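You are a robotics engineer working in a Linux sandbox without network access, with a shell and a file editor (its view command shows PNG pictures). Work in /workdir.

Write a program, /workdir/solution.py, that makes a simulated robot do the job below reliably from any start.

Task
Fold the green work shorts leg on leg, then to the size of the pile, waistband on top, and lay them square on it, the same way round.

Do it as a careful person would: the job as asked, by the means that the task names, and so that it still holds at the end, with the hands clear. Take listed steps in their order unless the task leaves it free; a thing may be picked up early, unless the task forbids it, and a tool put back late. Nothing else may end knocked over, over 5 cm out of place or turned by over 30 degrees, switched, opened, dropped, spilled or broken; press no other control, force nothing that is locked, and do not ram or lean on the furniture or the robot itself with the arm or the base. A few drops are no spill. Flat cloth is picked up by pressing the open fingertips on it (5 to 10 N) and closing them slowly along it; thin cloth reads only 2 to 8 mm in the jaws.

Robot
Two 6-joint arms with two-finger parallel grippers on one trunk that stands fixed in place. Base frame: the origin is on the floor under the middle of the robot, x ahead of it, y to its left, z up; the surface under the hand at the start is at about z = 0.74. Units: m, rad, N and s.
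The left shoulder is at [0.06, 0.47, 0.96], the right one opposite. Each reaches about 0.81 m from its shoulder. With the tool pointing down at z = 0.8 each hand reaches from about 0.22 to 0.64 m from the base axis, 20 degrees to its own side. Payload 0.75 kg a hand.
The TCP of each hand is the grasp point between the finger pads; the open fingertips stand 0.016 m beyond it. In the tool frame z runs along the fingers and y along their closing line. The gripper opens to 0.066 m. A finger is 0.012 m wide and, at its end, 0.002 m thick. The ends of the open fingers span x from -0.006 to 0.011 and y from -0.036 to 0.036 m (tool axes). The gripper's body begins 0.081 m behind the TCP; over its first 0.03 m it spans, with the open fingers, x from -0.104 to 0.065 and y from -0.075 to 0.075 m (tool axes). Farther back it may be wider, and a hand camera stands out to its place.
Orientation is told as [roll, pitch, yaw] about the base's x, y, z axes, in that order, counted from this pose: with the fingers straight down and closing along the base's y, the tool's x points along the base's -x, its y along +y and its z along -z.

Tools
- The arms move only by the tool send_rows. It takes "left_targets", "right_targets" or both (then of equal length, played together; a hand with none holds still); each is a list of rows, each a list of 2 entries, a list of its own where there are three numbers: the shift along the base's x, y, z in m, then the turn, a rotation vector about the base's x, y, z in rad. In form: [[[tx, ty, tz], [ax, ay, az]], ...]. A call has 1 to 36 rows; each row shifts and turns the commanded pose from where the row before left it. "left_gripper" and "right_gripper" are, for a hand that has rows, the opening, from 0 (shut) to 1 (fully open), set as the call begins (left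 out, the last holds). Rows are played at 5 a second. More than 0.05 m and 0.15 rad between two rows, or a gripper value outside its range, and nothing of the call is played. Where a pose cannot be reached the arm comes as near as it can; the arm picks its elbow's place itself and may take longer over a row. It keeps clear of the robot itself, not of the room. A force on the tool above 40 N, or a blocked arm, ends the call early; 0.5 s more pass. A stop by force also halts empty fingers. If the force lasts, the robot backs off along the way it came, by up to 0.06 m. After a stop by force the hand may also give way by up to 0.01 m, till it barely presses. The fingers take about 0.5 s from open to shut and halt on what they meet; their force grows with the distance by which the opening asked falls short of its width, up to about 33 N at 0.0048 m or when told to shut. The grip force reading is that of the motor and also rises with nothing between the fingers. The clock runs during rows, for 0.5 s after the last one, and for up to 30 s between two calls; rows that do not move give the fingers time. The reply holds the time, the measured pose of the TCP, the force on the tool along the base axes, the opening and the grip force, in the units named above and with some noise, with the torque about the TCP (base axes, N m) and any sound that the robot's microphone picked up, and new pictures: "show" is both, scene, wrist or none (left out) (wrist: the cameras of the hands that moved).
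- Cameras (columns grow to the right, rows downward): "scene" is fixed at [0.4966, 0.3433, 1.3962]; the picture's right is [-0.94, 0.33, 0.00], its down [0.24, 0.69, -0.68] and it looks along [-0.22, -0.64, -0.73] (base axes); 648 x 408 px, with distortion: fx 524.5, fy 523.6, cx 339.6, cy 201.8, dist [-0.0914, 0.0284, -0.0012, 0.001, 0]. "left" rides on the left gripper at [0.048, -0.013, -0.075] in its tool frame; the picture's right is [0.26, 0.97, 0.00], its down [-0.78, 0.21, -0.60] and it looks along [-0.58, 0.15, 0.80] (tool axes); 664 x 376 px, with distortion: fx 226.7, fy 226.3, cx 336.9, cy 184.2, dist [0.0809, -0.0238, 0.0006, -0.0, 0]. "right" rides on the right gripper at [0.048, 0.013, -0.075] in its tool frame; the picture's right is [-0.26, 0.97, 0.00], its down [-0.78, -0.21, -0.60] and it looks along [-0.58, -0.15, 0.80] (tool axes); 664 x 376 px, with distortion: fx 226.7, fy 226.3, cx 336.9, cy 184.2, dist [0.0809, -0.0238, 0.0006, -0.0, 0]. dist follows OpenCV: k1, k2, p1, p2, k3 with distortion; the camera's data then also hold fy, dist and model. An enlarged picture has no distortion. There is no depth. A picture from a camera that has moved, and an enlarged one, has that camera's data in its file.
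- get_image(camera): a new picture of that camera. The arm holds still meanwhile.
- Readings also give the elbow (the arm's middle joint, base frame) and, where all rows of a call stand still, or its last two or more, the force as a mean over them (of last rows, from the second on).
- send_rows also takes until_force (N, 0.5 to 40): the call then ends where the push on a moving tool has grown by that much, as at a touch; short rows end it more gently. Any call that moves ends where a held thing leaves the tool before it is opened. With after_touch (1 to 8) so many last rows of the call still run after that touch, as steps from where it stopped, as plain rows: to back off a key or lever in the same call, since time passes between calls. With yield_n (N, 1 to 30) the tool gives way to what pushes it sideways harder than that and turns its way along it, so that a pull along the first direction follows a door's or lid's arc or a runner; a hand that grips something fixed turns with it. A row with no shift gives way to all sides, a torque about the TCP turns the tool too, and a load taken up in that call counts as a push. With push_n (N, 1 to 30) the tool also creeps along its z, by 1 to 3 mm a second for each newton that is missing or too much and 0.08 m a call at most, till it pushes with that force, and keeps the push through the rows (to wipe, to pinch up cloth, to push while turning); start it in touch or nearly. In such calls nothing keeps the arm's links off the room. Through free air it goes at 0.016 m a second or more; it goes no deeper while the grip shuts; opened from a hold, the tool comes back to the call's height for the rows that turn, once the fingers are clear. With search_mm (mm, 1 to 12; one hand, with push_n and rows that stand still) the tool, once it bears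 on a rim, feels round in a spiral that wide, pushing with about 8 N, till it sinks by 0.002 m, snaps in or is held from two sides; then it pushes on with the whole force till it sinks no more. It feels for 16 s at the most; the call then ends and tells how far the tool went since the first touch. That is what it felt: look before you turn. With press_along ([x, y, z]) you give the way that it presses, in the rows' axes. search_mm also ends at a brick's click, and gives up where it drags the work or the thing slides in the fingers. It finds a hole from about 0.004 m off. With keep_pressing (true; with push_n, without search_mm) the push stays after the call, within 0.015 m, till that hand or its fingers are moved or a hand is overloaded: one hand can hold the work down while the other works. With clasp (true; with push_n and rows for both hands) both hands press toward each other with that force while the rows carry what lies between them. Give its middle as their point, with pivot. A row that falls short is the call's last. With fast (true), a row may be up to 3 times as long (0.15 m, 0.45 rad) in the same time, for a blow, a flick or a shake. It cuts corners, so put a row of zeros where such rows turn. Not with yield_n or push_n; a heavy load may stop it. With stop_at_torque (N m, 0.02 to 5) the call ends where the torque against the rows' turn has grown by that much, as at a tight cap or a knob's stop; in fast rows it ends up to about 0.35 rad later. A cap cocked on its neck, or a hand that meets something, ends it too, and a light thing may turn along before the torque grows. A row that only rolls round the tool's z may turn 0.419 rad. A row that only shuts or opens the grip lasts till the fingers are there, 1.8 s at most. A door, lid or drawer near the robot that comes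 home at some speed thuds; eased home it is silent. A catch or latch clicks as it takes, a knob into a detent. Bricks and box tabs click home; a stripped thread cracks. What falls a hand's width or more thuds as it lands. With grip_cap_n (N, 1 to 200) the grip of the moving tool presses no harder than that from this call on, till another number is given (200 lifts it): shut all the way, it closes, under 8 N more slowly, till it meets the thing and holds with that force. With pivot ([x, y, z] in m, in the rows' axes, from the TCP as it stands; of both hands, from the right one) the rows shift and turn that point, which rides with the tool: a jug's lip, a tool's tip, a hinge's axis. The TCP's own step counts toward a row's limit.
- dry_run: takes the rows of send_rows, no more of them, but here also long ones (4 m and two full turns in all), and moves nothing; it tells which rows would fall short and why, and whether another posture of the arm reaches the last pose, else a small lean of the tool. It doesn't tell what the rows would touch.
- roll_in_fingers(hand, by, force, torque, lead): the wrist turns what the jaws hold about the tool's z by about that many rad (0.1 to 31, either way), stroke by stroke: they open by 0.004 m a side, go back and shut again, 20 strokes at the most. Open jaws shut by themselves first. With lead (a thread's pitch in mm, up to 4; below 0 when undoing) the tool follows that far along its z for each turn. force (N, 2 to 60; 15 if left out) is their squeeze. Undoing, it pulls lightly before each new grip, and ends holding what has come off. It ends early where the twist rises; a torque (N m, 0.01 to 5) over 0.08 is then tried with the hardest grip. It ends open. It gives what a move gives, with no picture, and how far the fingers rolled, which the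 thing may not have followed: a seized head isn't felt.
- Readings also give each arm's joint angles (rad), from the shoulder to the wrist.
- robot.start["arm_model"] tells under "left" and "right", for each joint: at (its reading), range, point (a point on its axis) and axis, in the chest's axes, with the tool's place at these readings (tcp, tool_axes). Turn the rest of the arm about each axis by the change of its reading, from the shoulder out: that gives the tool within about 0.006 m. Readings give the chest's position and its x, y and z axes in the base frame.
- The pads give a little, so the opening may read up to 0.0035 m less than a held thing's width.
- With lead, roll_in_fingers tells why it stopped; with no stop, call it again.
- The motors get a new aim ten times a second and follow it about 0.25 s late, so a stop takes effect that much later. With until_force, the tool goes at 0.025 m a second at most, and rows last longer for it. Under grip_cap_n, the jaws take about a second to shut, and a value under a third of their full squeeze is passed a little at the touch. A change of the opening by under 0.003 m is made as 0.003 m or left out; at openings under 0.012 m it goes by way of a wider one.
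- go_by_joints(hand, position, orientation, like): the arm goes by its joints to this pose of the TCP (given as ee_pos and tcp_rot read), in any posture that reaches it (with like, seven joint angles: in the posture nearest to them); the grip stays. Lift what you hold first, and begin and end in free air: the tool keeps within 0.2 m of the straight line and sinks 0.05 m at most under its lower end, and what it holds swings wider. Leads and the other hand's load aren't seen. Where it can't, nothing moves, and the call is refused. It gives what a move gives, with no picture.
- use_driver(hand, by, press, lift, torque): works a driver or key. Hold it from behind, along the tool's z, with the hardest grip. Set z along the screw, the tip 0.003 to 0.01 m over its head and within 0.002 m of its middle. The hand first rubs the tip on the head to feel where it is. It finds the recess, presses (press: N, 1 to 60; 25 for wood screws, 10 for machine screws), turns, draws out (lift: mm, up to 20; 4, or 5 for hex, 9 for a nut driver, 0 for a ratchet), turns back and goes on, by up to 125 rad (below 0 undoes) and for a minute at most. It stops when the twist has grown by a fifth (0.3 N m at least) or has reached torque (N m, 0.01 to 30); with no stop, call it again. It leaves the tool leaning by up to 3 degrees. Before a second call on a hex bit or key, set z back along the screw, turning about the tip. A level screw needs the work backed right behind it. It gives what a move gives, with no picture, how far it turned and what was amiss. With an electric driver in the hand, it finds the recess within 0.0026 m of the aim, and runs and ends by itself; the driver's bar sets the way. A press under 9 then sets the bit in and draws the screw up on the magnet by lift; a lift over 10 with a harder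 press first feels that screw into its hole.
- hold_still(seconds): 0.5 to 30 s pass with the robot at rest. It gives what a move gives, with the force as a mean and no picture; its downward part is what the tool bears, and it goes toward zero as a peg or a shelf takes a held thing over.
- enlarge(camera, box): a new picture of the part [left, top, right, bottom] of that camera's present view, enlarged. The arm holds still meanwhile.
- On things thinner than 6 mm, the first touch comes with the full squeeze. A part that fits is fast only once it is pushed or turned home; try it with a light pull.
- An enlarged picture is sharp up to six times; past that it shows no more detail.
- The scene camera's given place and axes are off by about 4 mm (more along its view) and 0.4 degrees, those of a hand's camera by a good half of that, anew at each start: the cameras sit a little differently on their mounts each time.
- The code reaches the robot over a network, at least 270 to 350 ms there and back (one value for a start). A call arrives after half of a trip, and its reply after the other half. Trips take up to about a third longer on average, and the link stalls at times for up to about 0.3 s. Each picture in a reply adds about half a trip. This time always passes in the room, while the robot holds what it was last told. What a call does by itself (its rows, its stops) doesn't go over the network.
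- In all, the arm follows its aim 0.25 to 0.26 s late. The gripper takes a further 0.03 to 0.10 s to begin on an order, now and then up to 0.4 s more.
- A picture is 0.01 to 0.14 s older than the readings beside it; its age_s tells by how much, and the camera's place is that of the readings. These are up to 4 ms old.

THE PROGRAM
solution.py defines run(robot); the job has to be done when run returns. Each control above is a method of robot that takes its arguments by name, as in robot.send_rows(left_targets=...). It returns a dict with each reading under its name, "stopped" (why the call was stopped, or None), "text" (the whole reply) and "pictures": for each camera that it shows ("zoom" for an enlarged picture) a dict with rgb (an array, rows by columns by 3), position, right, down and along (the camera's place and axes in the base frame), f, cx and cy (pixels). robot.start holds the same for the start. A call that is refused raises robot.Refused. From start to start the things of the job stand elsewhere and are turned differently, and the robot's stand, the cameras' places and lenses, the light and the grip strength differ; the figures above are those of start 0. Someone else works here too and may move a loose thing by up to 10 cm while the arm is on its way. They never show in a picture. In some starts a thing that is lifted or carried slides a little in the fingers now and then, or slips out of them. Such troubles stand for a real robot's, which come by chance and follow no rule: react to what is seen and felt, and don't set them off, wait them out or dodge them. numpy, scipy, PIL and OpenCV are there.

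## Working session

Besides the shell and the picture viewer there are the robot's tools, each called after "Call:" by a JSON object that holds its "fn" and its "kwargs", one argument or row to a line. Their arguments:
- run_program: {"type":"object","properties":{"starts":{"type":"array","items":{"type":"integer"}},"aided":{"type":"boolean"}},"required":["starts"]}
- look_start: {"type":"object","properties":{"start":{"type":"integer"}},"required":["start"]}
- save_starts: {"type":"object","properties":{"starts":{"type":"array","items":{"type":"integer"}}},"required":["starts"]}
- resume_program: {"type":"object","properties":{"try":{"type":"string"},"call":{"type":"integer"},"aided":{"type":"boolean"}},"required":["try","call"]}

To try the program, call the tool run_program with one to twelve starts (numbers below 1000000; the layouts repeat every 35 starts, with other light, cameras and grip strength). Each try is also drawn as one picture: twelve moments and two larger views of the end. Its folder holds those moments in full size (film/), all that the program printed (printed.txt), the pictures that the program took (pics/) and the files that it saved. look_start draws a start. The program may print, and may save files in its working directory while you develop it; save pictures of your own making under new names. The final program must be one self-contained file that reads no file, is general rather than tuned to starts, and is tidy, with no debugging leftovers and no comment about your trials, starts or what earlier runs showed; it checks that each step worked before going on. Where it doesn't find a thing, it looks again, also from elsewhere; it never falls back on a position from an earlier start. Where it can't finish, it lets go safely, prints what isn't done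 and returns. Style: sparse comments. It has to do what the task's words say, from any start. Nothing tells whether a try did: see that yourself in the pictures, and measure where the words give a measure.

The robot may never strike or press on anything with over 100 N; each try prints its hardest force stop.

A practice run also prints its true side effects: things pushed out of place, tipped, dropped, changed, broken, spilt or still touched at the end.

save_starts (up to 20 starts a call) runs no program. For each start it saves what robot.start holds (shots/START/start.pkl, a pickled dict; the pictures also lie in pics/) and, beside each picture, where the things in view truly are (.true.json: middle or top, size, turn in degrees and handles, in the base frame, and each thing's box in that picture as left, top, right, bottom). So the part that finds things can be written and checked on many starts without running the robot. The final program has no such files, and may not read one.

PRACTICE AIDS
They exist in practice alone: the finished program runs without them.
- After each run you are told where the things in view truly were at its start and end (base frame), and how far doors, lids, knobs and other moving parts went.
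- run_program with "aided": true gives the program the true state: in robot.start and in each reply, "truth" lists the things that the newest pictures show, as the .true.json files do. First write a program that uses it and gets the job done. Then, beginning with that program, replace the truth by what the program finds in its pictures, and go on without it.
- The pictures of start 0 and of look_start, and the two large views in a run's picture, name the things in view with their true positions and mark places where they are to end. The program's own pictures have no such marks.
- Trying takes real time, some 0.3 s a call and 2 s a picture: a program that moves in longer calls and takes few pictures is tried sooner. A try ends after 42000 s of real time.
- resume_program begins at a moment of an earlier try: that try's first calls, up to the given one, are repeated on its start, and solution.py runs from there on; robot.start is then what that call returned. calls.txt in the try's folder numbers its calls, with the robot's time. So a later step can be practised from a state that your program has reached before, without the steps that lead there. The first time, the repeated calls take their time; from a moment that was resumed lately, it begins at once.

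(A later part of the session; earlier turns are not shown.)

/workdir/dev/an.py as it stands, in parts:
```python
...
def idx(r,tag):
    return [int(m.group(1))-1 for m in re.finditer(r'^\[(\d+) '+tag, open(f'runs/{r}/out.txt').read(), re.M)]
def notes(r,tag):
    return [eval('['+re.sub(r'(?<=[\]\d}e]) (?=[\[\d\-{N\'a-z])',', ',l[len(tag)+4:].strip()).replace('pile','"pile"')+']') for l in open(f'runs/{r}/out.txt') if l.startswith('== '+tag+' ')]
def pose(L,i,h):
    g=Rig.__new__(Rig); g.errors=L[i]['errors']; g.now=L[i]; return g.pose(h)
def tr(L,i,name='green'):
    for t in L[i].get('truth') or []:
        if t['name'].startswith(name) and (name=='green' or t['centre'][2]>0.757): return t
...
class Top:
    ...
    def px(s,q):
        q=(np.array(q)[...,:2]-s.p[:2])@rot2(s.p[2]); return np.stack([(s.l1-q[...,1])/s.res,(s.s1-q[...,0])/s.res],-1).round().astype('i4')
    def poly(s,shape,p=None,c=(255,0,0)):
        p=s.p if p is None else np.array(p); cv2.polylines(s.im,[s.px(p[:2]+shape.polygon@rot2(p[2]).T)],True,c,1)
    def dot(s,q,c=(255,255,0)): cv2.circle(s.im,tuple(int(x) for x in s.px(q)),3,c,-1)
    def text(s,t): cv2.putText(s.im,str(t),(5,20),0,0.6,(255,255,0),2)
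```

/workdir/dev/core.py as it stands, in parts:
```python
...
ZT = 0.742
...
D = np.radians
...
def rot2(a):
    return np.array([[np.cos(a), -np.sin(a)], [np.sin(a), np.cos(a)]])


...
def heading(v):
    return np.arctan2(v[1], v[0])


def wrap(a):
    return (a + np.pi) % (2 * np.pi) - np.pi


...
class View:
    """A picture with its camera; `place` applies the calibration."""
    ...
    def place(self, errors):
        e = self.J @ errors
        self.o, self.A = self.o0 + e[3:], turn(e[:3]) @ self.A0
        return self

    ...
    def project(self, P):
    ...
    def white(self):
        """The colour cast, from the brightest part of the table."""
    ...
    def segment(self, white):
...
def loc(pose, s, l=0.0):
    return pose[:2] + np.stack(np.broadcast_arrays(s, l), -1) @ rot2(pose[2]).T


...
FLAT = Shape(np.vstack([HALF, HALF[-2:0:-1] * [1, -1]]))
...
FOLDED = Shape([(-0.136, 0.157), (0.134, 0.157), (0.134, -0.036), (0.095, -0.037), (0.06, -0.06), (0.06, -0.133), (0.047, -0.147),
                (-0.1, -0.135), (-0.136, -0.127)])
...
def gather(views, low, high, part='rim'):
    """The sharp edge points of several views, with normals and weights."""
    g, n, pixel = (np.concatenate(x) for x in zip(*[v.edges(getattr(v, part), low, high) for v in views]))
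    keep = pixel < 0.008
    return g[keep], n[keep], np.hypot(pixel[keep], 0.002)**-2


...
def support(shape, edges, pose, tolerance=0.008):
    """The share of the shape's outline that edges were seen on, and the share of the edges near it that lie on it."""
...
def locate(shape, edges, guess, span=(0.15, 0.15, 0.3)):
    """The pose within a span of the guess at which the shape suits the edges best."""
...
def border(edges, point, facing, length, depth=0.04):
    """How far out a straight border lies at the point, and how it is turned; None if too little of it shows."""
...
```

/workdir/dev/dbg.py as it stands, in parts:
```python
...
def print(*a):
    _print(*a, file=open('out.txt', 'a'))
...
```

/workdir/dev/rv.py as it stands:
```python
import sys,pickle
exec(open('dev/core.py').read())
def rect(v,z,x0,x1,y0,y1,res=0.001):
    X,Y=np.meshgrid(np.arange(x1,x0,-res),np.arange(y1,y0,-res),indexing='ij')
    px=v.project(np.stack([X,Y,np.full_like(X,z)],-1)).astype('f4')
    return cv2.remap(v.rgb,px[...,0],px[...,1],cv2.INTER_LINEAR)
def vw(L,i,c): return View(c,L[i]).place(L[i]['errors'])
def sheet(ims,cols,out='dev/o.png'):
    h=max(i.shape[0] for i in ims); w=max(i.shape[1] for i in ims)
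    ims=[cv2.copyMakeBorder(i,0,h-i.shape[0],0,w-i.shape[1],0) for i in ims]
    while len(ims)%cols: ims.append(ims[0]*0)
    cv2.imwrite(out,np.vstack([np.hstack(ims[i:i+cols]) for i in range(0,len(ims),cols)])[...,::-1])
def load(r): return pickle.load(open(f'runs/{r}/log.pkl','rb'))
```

View /workdir/dev/o.png

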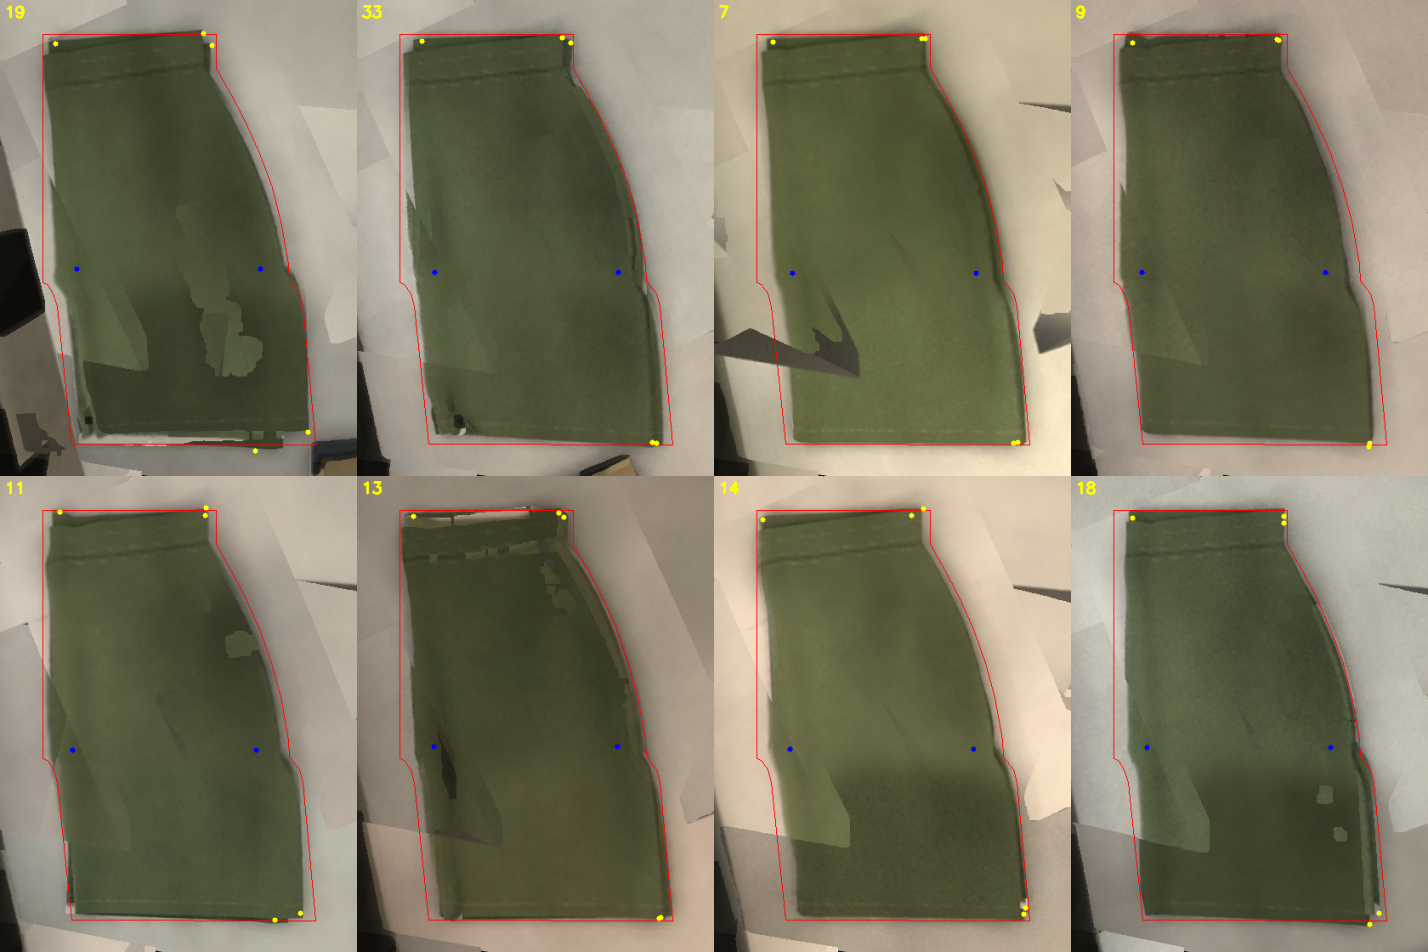

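```bash
cd /workdir; cat > /tmp/g2.py <<'E'
exec(open('dev/an.py').read())
ims=[]
def br(im): return np.clip(im*(110/np.median(im[...,1]))*0.9,0,255).astype('u1')
for n in sys.argv[2:]:
    r=sys.argv[1]+'_start'+n; L=load(r)
    i=idx(r,'play<fold_legs'); j=idx(r,'hover<fold_across')[0]; k=idx(r,'look<find_halved')
    ims+= [br(L[i[0]]['pictures']['scene']['rgb']),br(L[k[2]]['pictures']['scene']['rgb']),br(L[j]['pictures']['left']['rgb'])]
sheet(ims,3)
E
python3 /tmp/g2.py 017 33 7 13
```

```text
(no output)
```

View /workdir/dev/o.png

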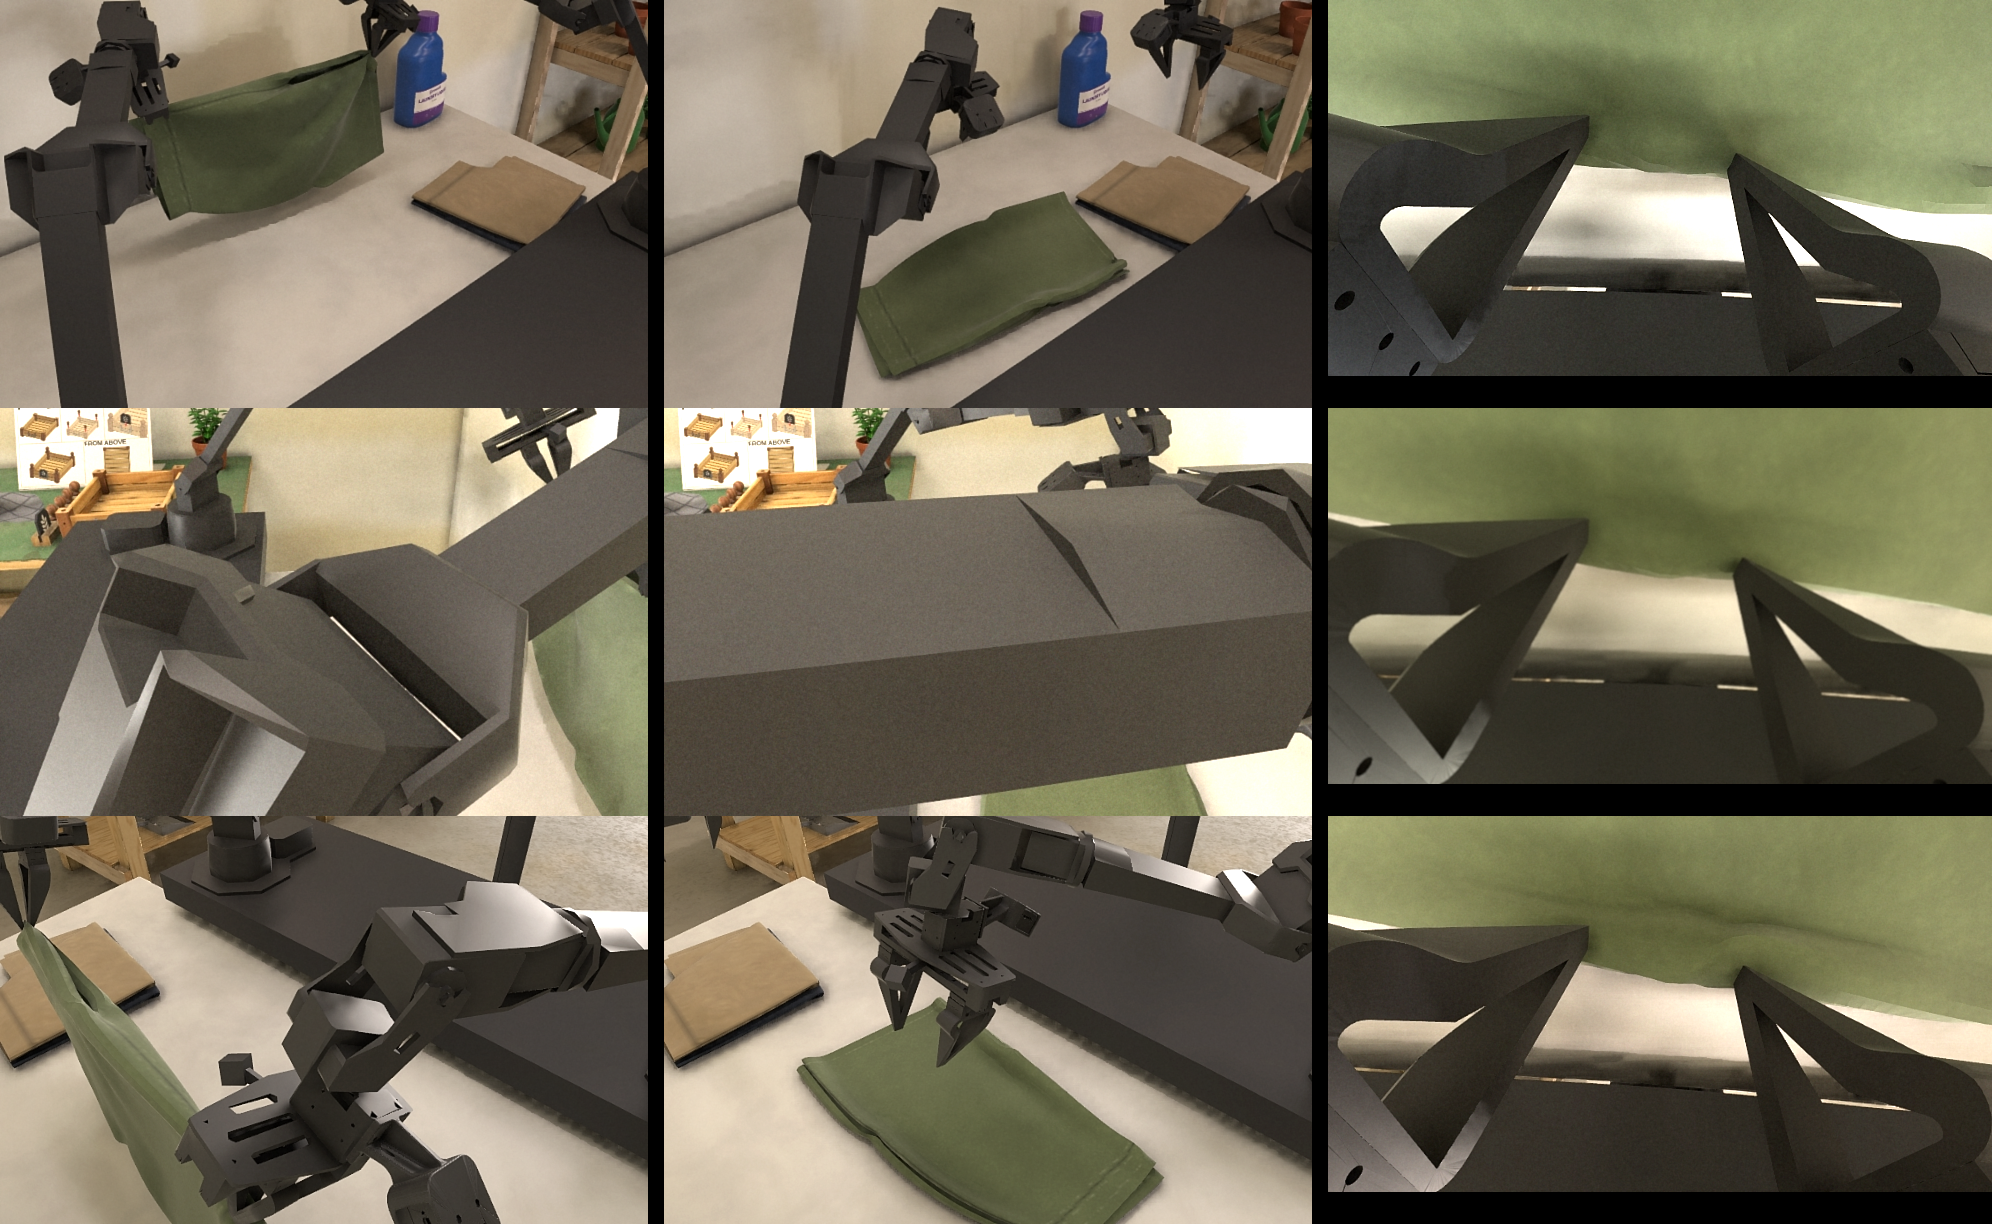

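```bash
cd /workdir; cat > /tmp/g3.py <<'E'
exec(open('dev/an.py').read())
mm=lambda x:np.round(1000*np.array(x)).astype(int).tolist()
for n in sys.argv[2:]:
    r=sys.argv[1]+'_start'+n; L=load(r); NN=pickle.load(open(f'runs/{r}/notes.pkl','rb')); N={a[0]:(i,a) for i,a in NN}
    if 'end' not in N: continue
    P=[tr(L,i,'folded') for i in range(len(L)) if tr(L,i,'folded')][-1]; pt=np.r_[P['centre'][:2],D(P['yaw']+90)]
    g=lambda q,p=pt:((np.array(q)[...,:2]-p[:2])@rot2(p[2]))
    pile=np.array(N['halved'][1][5]); i,a=N['package']; pk=np.array(a[1]); t0=tr(L,i-1)
    j,b=N['tow']; t1=tr(L,j-1); t2=tr(L,len(L)-1)
    W=lambda t:np.array([t['neck'][:2],np.mean(t['own_corners'][2:],0)[:2]])
    ang=lambda t,p:round(np.degrees(wrap(heading(W(t)[0]-W(t)[1])-np.pi/2-p[2])),1)
    print(n,'pile',np.round(pt,2),'est-true',mm(g(pile)),round(np.degrees(pile[2]-pt[2]),1),'hitch',mm(b[1]),'tip',mm(g(b[2])),'| waist pk',mm(g(W(t0),pk).mean(0)),ang(t0,pk),'held',mm(g(W(t1)).mean(0)),ang(t1,pt),'end',mm(g(W(t2)).mean(0)),ang(t2,pt),'own',mm(N['end'][1][1]),round(N['end'][1][2],1))
E
python3 /tmp/g3.py 017 19 33 7 9 11 13 14 18 6; grep '== tow' runs/017_start{33,19,7}/out.txt | cut -c1-200
```

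```text
19 pile [ 0.61 -0.43 -0.14] est-true [4, -4] 0.2 hitch [-122, -84] tip [-120, -91] | waist pk [131, 54] -1.7 held [124, 62] 2.0 end [124, 63] 2.1 own [-11, 0] 2.3
33 pile [ 0.36 -0.44  0.17] est-true [-3, 4] -0.4 hitch [-123, -92] tip [-130, -88] | waist pk [131, 33] -2.2 held [112, 48] -0.1 end [113, 48] 0.2 own [-26, -3] -2.5
7 pile [ 0.44 -0.54  0.37] est-true [1, 1] -0.3 hitch [-126, -105] tip [-126, -106] | waist pk [134, 22] -3.5 held [115, 42] 2.3 end [115, 42] 2.1 own [-20, -9] 1.6
9 pile [ 0.41 -0.55 -0.05] est-true [1, -5] -0.7 hitch [-122, -76] tip [-123, -80] | waist pk [136, 49] -4.0 held [128, 72] -0.1 end [128, 73] -0.1 own [-13, 14] 2.1
11 pile [ 0.38 -0.56 -0.12] est-true [1, -1] -0.3 hitch [-123, -64] tip [-126, -65] | waist pk [142, 47] -7.4 held [117, 71] -0.3 end [117, 71] -0.3 own [-20, 9] 0.6
13 pile [ 0.48 -0.55 -0.12] est-true [-2, -3] -0.2 hitch [-124, -97] tip [-128, -99] | waist pk [130, 47] -0.7 held [116, 61] 3.1 end [116, 62] 3.1 own [-18, -1] 3.9
14 pile [ 0.5  -0.52 -0.02] est-true [-2, -7] -0.2 hitch [-119, -81] tip [-122, -89] | waist pk [145, 55] -1.5 held [129, 68] 1.0 end [129, 68] 1.0 own [-12, 5] 1.3
18 pile [ 0.49 -0.48  0.1 ] est-true [0, 0] -0.2 hitch [-120, -82] tip [-119, -85] | waist pk [133, 57] 0.2 held [127, 70] 1.6 end [127, 70] 1.7 own [-11, 6] 1.3
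6 pile [ 0.48 -0.5  -0.09] est-true [-1, -5] -0.1 hitch [-123, -101] tip [-126, -106] | waist pk [137, 59] 4.7 held [127, 74] 6.3 end [127, 74] 6.1 own [-14, 0] 2.6
runs/017_start33/out.txt:== tow [-0.1228, -0.0921] [0.4023, -0.3613, 0.8358] [0.4018, -0.3681] 33.6552 [-0.0199, 0.1286] 13 5 0.0
runs/017_start33/out.txt:== tow [-0.1228, -0.0921] [0.3497, -0.4468, 0.8459] [0.348, -0.4491] 26.2182 [-0.0071, 0.0017] 7 2 0.0002
runs/017_start33/out.txt:== tow [-0.1228, -0.0921] [0.3, -0.4972, 0.8232] [0.2992, -0.4975] 16.8913 [0.0019, 0.0391] 4 1 0.0001
runs/017_start33/out.txt:== tow [-0.1228, -0.0921] [0.247, -0.5442, 0.803] [0.247, -0.5431] 9.5745 None 4 3 0.0011
runs/017_start19/out.txt:== tow [-0.1225, -0.0842] [0.7178, -0.4109, 0.8179] [0.72, -0.4219] 60.3676 None 14 9 0.0014
runs/017_start19/out.txt:== tow [-0.1225, -0.0842] [0.6109, -0.4907, 0.8324] [0.609, -0.4903] 25.8875 [0.0027, -0.0091] 4 1 0.001
runs/017_start19/out.txt:== tow [-0.1225, -0.0842] [0.5363, -0.5009, 0.8171] [0.5385, -0.4992] 6.4829 None 4 1 0.0001
runs/017_start19/out.txt:== tow [-0.1225, -0.0842] [0.4797, -0.4999, 0.8023] [0.478, -0.4967] -7.7637 None 4 3 0.0003
runs/017_start7/out.txt:== tow [-0.1257, -0.1053] [0.4731, -0.466, 0.8264] [0.4765, -0.4745] 44.1648 [-0.0207, 0.0967] 16 8 0.0
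runs/017_start7/out.txt:== tow [-0.1257, -0.1053] [0.4423, -0.5632, 0.8419] [0.4411, -0.5643] 37.1193 [-0.0155, 0.0118] 7 2 0.0002
runs/017_start7/out.txt:== tow [-0.1257, -0.1053] [0.406, -0.6234, 0.8261] [0.4041, -0.6241] 28.6248 [-0.0092, 0.0408] 4 1 0.0002
runs/017_start7/out.txt:== tow [-0.1257, -0.1053] [0.3646, -0.6812, 0.8076] [0.3602, -0.6795] 20.7165 None 4 3 0.0009
```

```bash
cd /workdir; cat > /tmp/g4.py <<'E'
exec(open('dev/an.py').read())
ims=[]
def br(im): return np.clip(im*(150/np.percentile(im[...,1],80)),0,255).astype('u1')
for n in sys.argv[2:]:
    r=sys.argv[1]+'_start'+n; L=load(r)
    I=idx(r,'lay_on_pile<')
    for i in I[2:4]:
        v=vw(L,i,'left').segment(View('left',L[0]).white()); t=tr(L,i)
        c=v.project(np.array(t['centre'])); x,y=int(np.clip(c[0]-90,0,480)),int(np.clip(c[1]-60,0,250))
        im=cv2.resize(br(v.rgb[y:y+120,x:x+180]),None,fx=2.6,fy=2.6,interpolation=cv2.INTER_CUBIC)
        for p in v.project(v.o+v.rim[0]@v.A.T): cv2.circle(im,(int((p[0]-x+.5)*2.6),int((p[1]-y+.5)*2.6)),1,(255,0,0),-1)
        cv2.putText(im,n,(5,20),0,0.6,(255,255,0),2); ims.append(im)
sheet(ims,4)
E
python3 /tmp/g4.py 017 19 33 7 9 11 13
```

```text
(no output)
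```

View /workdir/dev/o.png

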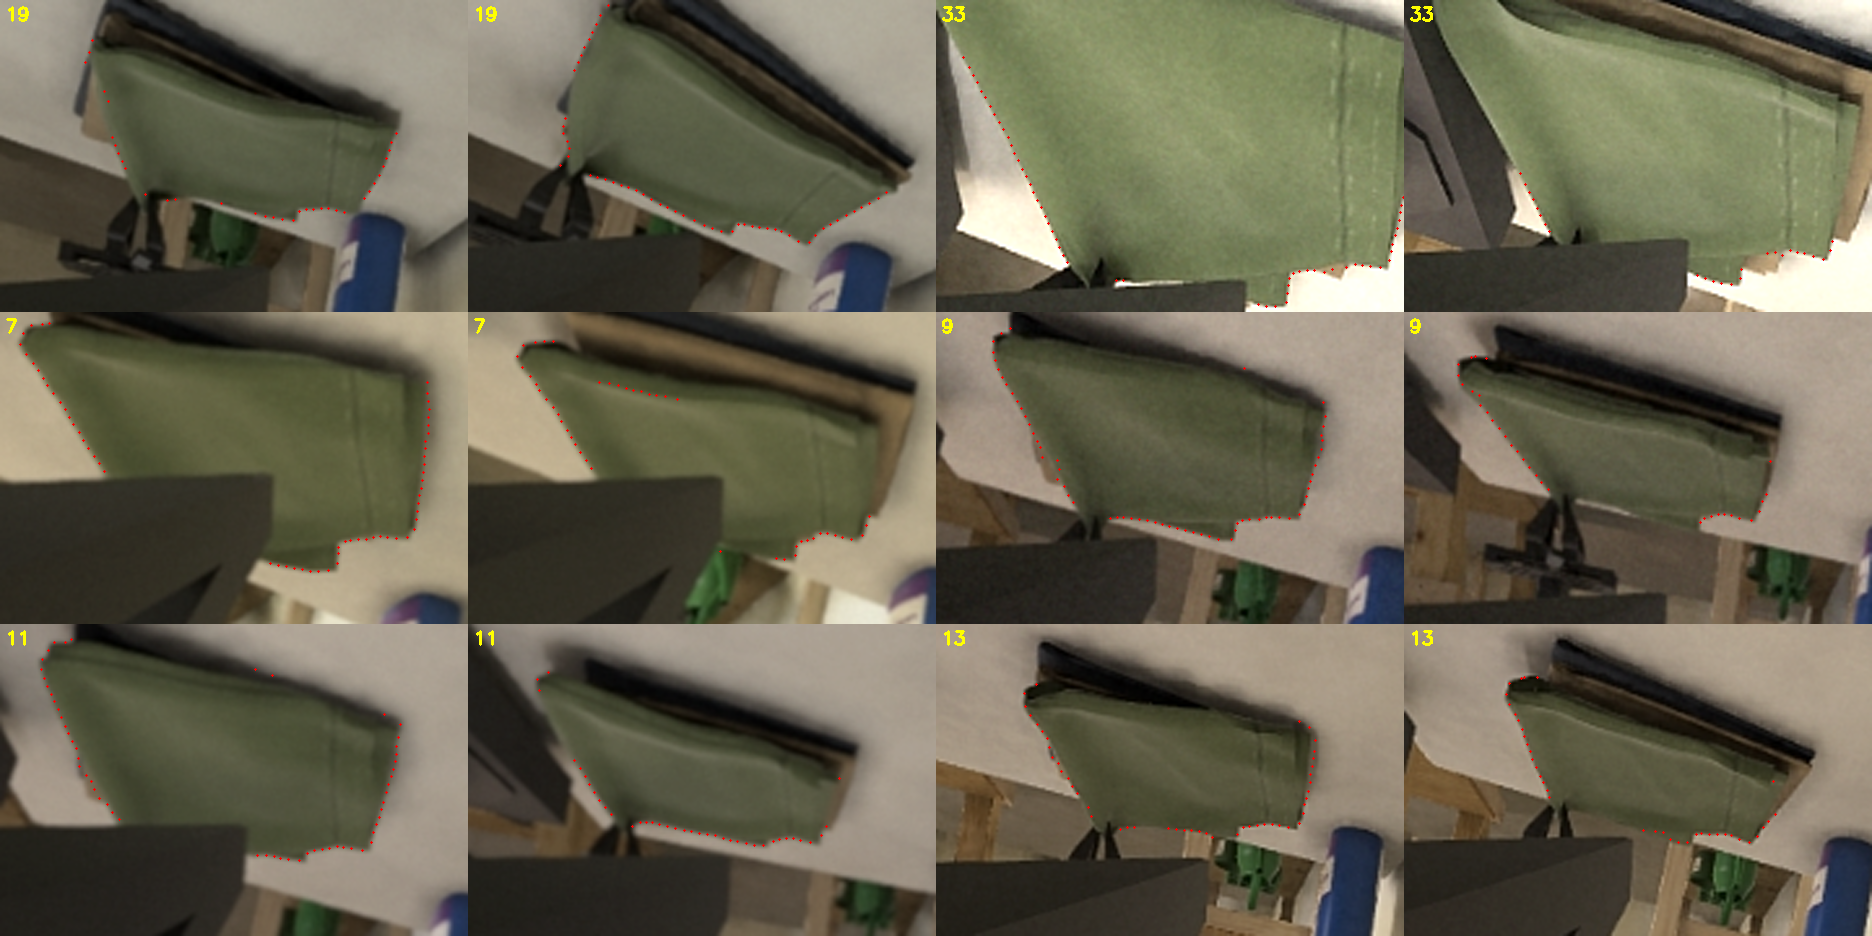

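```bash
cd /workdir; cat > /tmp/g5.py <<'E'
exec(open('dev/an.py').read())
ims=[]
for n in sys.argv[2:]:
    r=sys.argv[1]+'_start'+n; L=load(r); N={a[0]:(i,a) for i,a in pickle.load(open(f'runs/{r}/notes.pkl','rb'))}
    i,a=N['package']; p=np.array(a[1])
    V=[vw(L,k,c).segment(View(c,L[0]).white()) for k in (i-2,i-1) for c in ('left','right','scene')]
    T=Top([V[0],V[3]],p,0.762,-0.2,0.2,-0.21,0.22)
    T.im=np.clip(T.im*(170/np.percentile(T.im[...,1],85)),0,255).astype('u1')
    T.poly(FOLDED); t=tr(L,i-1)
    for k,v in enumerate(V):
        for q in gather([v],ZT+0.008,ZT+0.028)[0]: cv2.circle(T.im,tuple(int(x) for x in T.px(q)),1,[(0,255,255),(255,0,255),(0,0,255)][k%3],-1)
    for q in t['own_corners']+[t['neck']]: T.dot(q)
    T.dot(pose(L,i-1,'right')[0],(255,255,255))
    T.text(n); ims.append(T.im)
sheet(ims,4)
E
python3 /tmp/g5.py 017 19 33 7 9 11 13 14 6
```

```text
Traceback (most recent call last):
  File "/tmp/g5.py", line 6, in <module>
    V=[vw(L,k,c).segment(View(c,L[0]).white()) for k in (i-2,i-1) for c in ('left','right','scene')]
       ~~^^^^^^^
  File "<string>", line 7, in vw
  File "<string>", line 105, in __init__
KeyError: 'right'
```

View /workdir/dev/o.png

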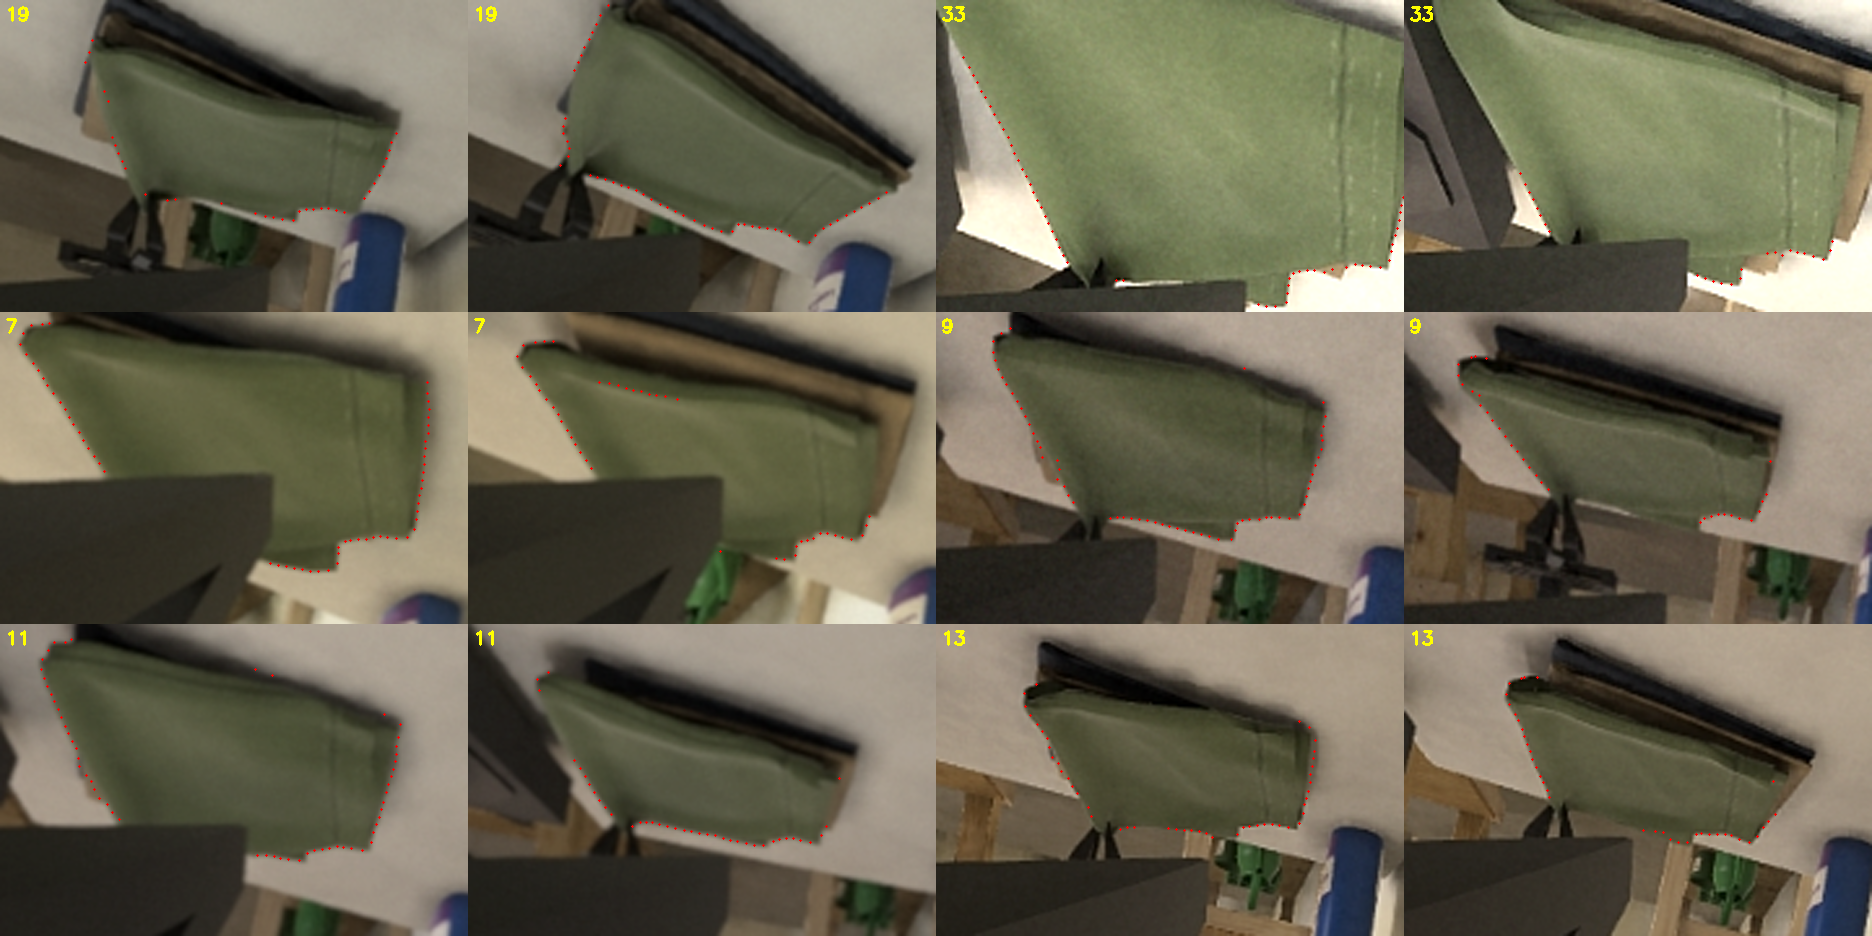

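```bash
cd /workdir; sed -i "s/for c in ('left','right','scene')\]/for c in ('left','scene')]/; s/V\[3\]/V[2]/; s/k%3/k%2/" /tmp/g5.py; python3 /tmp/g5.py 017 19 33 7 9 11 13 14 6 && echo ok
```

```text
ok
```

View /workdir/dev/o.png

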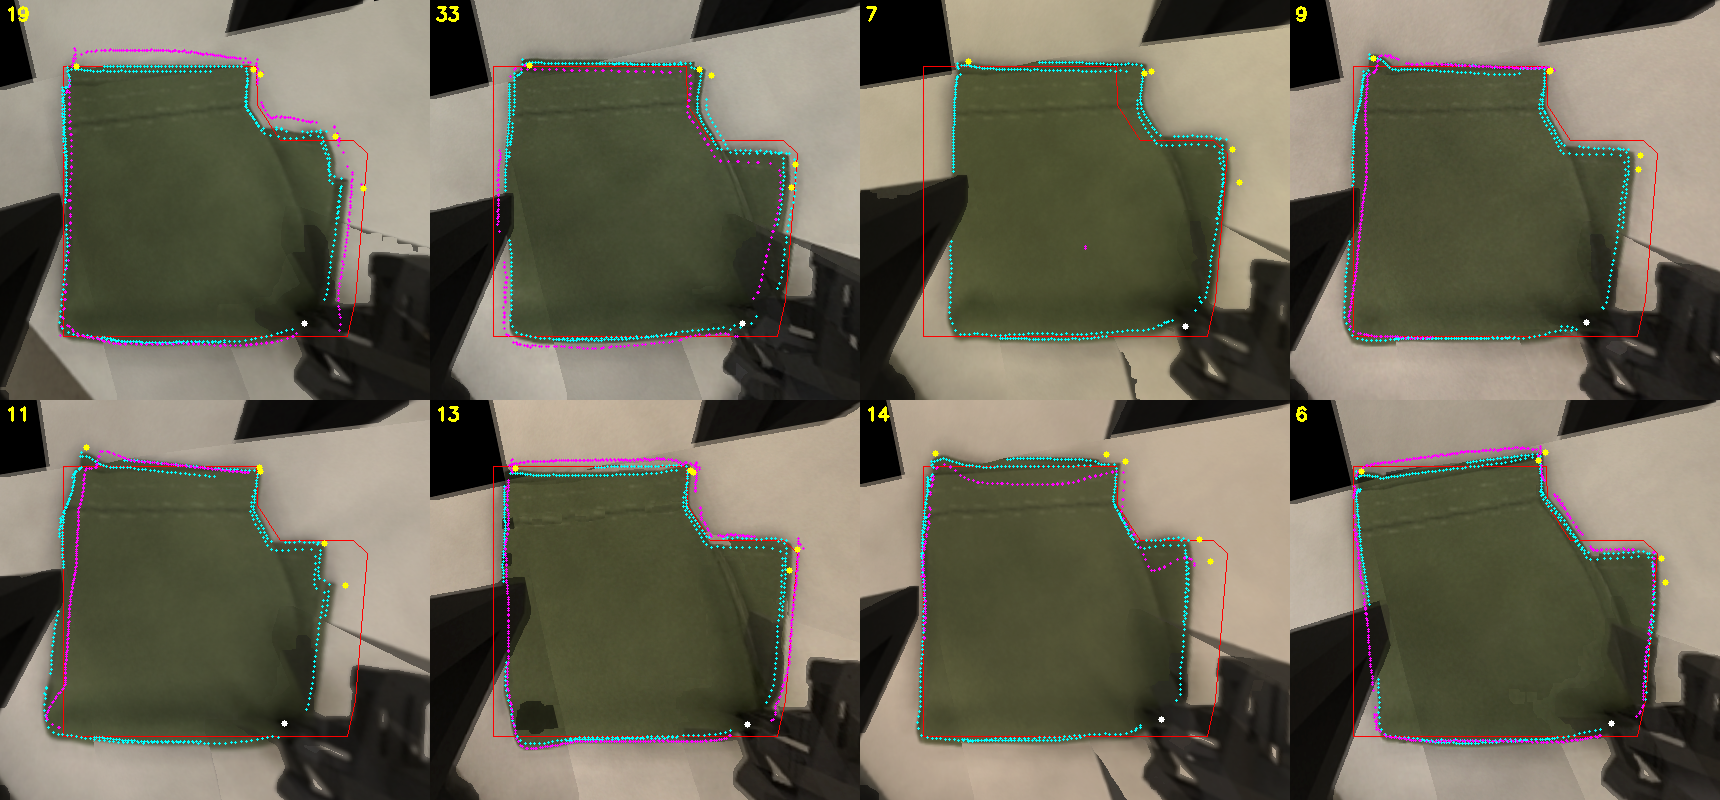

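```bash
cd /workdir; cat > /tmp/g6.py <<'E'
exec(open('dev/an.py').read())
mm=lambda x:np.round(1000*np.array(x)).astype(int).tolist()
for n in sys.argv[2:]:
    r=sys.argv[1]+'_start'+n; L=load(r); N={a[0]:(i,a) for i,a in pickle.load(open(f'runs/{r}/notes.pkl','rb'))}
    i,a=N['halved']; p=np.array(a[1]); ln=a[3]; t=tr(L,i-1) or tr(L,i-3)
    f=lambda q,p:((np.array(q)[...,:2]-p[:2])@rot2(p[2]))
    seen=-0.322-ln[4][0]+0.08*ln[4][1]; sp=ln[3][0]+0.06*ln[3][1]
    print(n,'hem true',mm(f(t['own_corners'][:2],p)[:,1].min()),'seen',mm(seen),'spine',mm(sp),'pred',mm(sp-seen),end=' | ')
    i,a=N['package']; p=np.array(a[1]); t=tr(L,i-1)
    for cams in (('left',),):
        V=[vw(L,k,c).segment(View(c,L[0]).white()) for k in (i-2,i-1) for c in cams]
        e=gather(V,ZT+0.008,ZT+0.02); lo=gather(V,ZT+0.004,ZT+0.008)
        B=[border(E,loc(p,s,l),p[2]+D(fa),m,0.05) for E,s,l,fa,m in [(e,0,0.157,90,0.24),(e,0.134,0.06,0,0.17),(e,-0.136,0.04,180,0.2),(lo,-0.02,-0.141,-85,0.13)]]
        sp=0.157+B[0][0]+0.05*B[0][1]; ou=-0.147-B[3][0]+0.07*B[3][1]
        print('pk spine',mm(sp),'outer',mm(ou),'true',mm(f(t['own_corners'][:2],p)[:,1].min()),'W',mm(sp-ou),'L',mm(.27+B[1][0]+B[2][0]),'deg',[round(np.degrees(b[1]),1) for b in B],end=' | ')
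    j=N['end'][0]; pile=np.array(N['halved'][1][5]); V=[vw(L,k,'right').segment(View('right',L[0]).white()) for k in (j-2,j-1)]
    g,nn,w=gather(V,0.778,0.79); q=f(g,pile); k=(abs(q).max(1)<0.2); q=q[k]
    print('end s',mm(np.percentile(q[:,0],[3,97])),'l',mm(np.percentile(q[:,1],[3,97])))
E
python3 /tmp/g6.py 017 19 33 7 9 11 13 14 18 6
```

```text
19 hem true -312 seen -322 spine -6 pred 317 | pk spine 156 outer -138 true -143 W 294 L 279 deg [0.7, 0.4, -0.9, -1.9] | end s [-156, 128] l [-133, 163]
33 hem true -302 seen -318 spine -9 pred 309 | pk spine 141 outer -160 true -145 W 301 L 282 deg [0.3, -1.5, 2.0, -3.6] | end s [-167, 109] l [-134, 153]
7 hem true -307 seen -320 spine -10 pred 310 | pk spine 128 outer -173 true -159 W 301 L 277 deg [-1.5, 0.5, 0.6, -11.3] | end s [-170, 119] l [-147, 128]
9 hem true -301 seen -310 spine -10 pred 300 | pk spine 156 outer -148 true -130 W 304 L 276 deg [-4.2, -0.9, 1.0, -12.9] | end s [-158, 129] l [-109, 177]
11 hem true -303 seen -315 spine -8 pred 307 | pk spine 159 outer -126 true -125 W 285 L 282 deg [-5.8, -3.9, -1.6, -5.6] | end s [-166, 122] l [-105, 173]
13 hem true -307 seen -319 spine -7 pred 312 | pk spine 147 outer -164 true -147 W 311 L 274 deg [0.8, 2.4, 1.9, -9.6] | end s [-166, 124] l [-138, 159]
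14 hem true -316 seen -320 spine -7 pred 313 | pk spine 157 outer -135 true -130 W 292 L 284 deg [-1.5, 0.2, 1.5, -7.5] | end s [-159, 130] l [-113, 165]
18 hem true -312 seen -319 spine -15 pred 304 | pk spine 156 outer -155 true -137 W 311 L 274 deg [-2.3, 2.7, -0.9, -14.6] | end s [-155, 128] l [-121, 166]
6 hem true -313 seen -320 spine -2 pred 318 | pk spine 150 outer -172 true -155 W 322 L 280 deg [6.5, 7.9, 0.3, -7.8] | end s [-157, 137] l [-142, 168]
```

```bash
cd /workdir; cat > /tmp/g7.py <<'E'
exec(open('dev/an.py').read())
mm=lambda x:np.round(1000*np.array(x)).astype(int).tolist()
rng=np.random.default_rng(0)
for n in sys.argv[2:]:
    r=sys.argv[1]+'_start'+n; L=load(r); N={a[0]:(i,a) for i,a in pickle.load(open(f'runs/{r}/notes.pkl','rb'))}
    if 'package' not in N: continue
    pile=np.array(N['halved'][1][5]); i=N['package'][0]; W={c:View(c,L[0]).white() for c in ('left','right','scene')}
    print(n,end=' ')
    for ks in ((i-2,i-1),(i-2,i-1,i),):
        V=[vw(L,k,c).segment(W[c]) for k in ks for c in ('left','scene')]
        e=gather(V,0.76,0.768,'tan_rim'); q=locate(FOLDED,e,pile+np.r_[rng.uniform(-.07,.07,2),0.1],(0.12,0.12,0.3))
        print(mm((q-pile)[:2]),round(np.degrees(q[2]-pile[2]),1),np.round([support(FOLDED,e,q)[0],support(FOLDED,e,pile)[0]],2),end=' | ')
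    i=N['survey'][0]; V=[vw(L,i-2,c).segment(W[c]) for c in W]; V=[v.place(L[i]['errors']) for v in V]
    print('survey',np.round(support(FLAT,gather(V,ZT,ZT),np.array(N['survey'][1][1])),2),np.round(N['survey'][1][3],2),end=' ')
    s=N['survey'][1][1]; x=np.clip(s[0]-.02,.232,.26); goal=np.array([x,np.clip(s[1],.02,.055),D(22+(x-.232)*100)])
    f=[a for k,a in pickle.load(open(f'runs/{r}/notes.pkl','rb')) if a[0]=='flat'][0]; d=np.array(f[1])-goal; print('slide',mm(d[:2]),round(np.degrees(d[2]),1))
E
python3 /tmp/g7.py 017 19 33 7 9 11 13 14 18 6 15
```

```text
19 [0, 24] -3.6 [0.61 0.36] | [4, 21] -1.2 [0.78 0.48] | survey [0.9  0.99] 0.89 slide [-1, 3] -1.2
33 [9, 10] -0.4 [0.62 0.4 ] | [9, 10] -0.4 [0.62 0.41] | survey [0.68 0.98] 0.81 slide [-45, 41] -11.6
7 [9, 22] 3.2 [0.33 0.  ] | [6, 19] 1.4 [0.35 0.  ] | survey [0.68 0.98] 0.83 slide [-19, 3] -4.5
9 [-1, 28] -0.8 [0.35 0.25] | [-3, 25] -1.5 [0.37 0.25] | survey [0.79 0.99] 0.89 slide [-18, 5] -5.8
11 [5, 0] 1.1 [0.47 0.46] | [-3, -12] -1.6 [0.42 0.55] | survey [0.78 0.98] 1.0 slide [-22, -2] -5.2
13 [8, 15] -0.6 [0.62 0.39] | [7, 16] -0.4 [0.63 0.43] | survey [0.94 0.99] 0.91 slide [-10, 7] -2.4
14 [0, 30] -0.4 [0.35 0.27] | [-2, 22] -0.0 [0.44 0.28] | survey [0.72 0.99] 0.85 slide [-8, 0] -2.6
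18 [8, 21] 0.6 [0.34 0.  ] | [7, 23] 0.7 [0.38 0.02] | survey [0.74 0.98] 0.82 slide [-15, 3] -4.4
6 [1, 17] -0.4 [0.72 0.49] | [2, 17] -0.1 [0.74 0.52] | survey [0.75 0.98] 0.83 slide [-18, 2] -4.2
15 [2, 20] 0.5 [0.45 0.33] | [1, 16] 0.0 [0.5  0.38] | survey [0.74 0.98] 0.94 slide [-25, 2] -6.1
```

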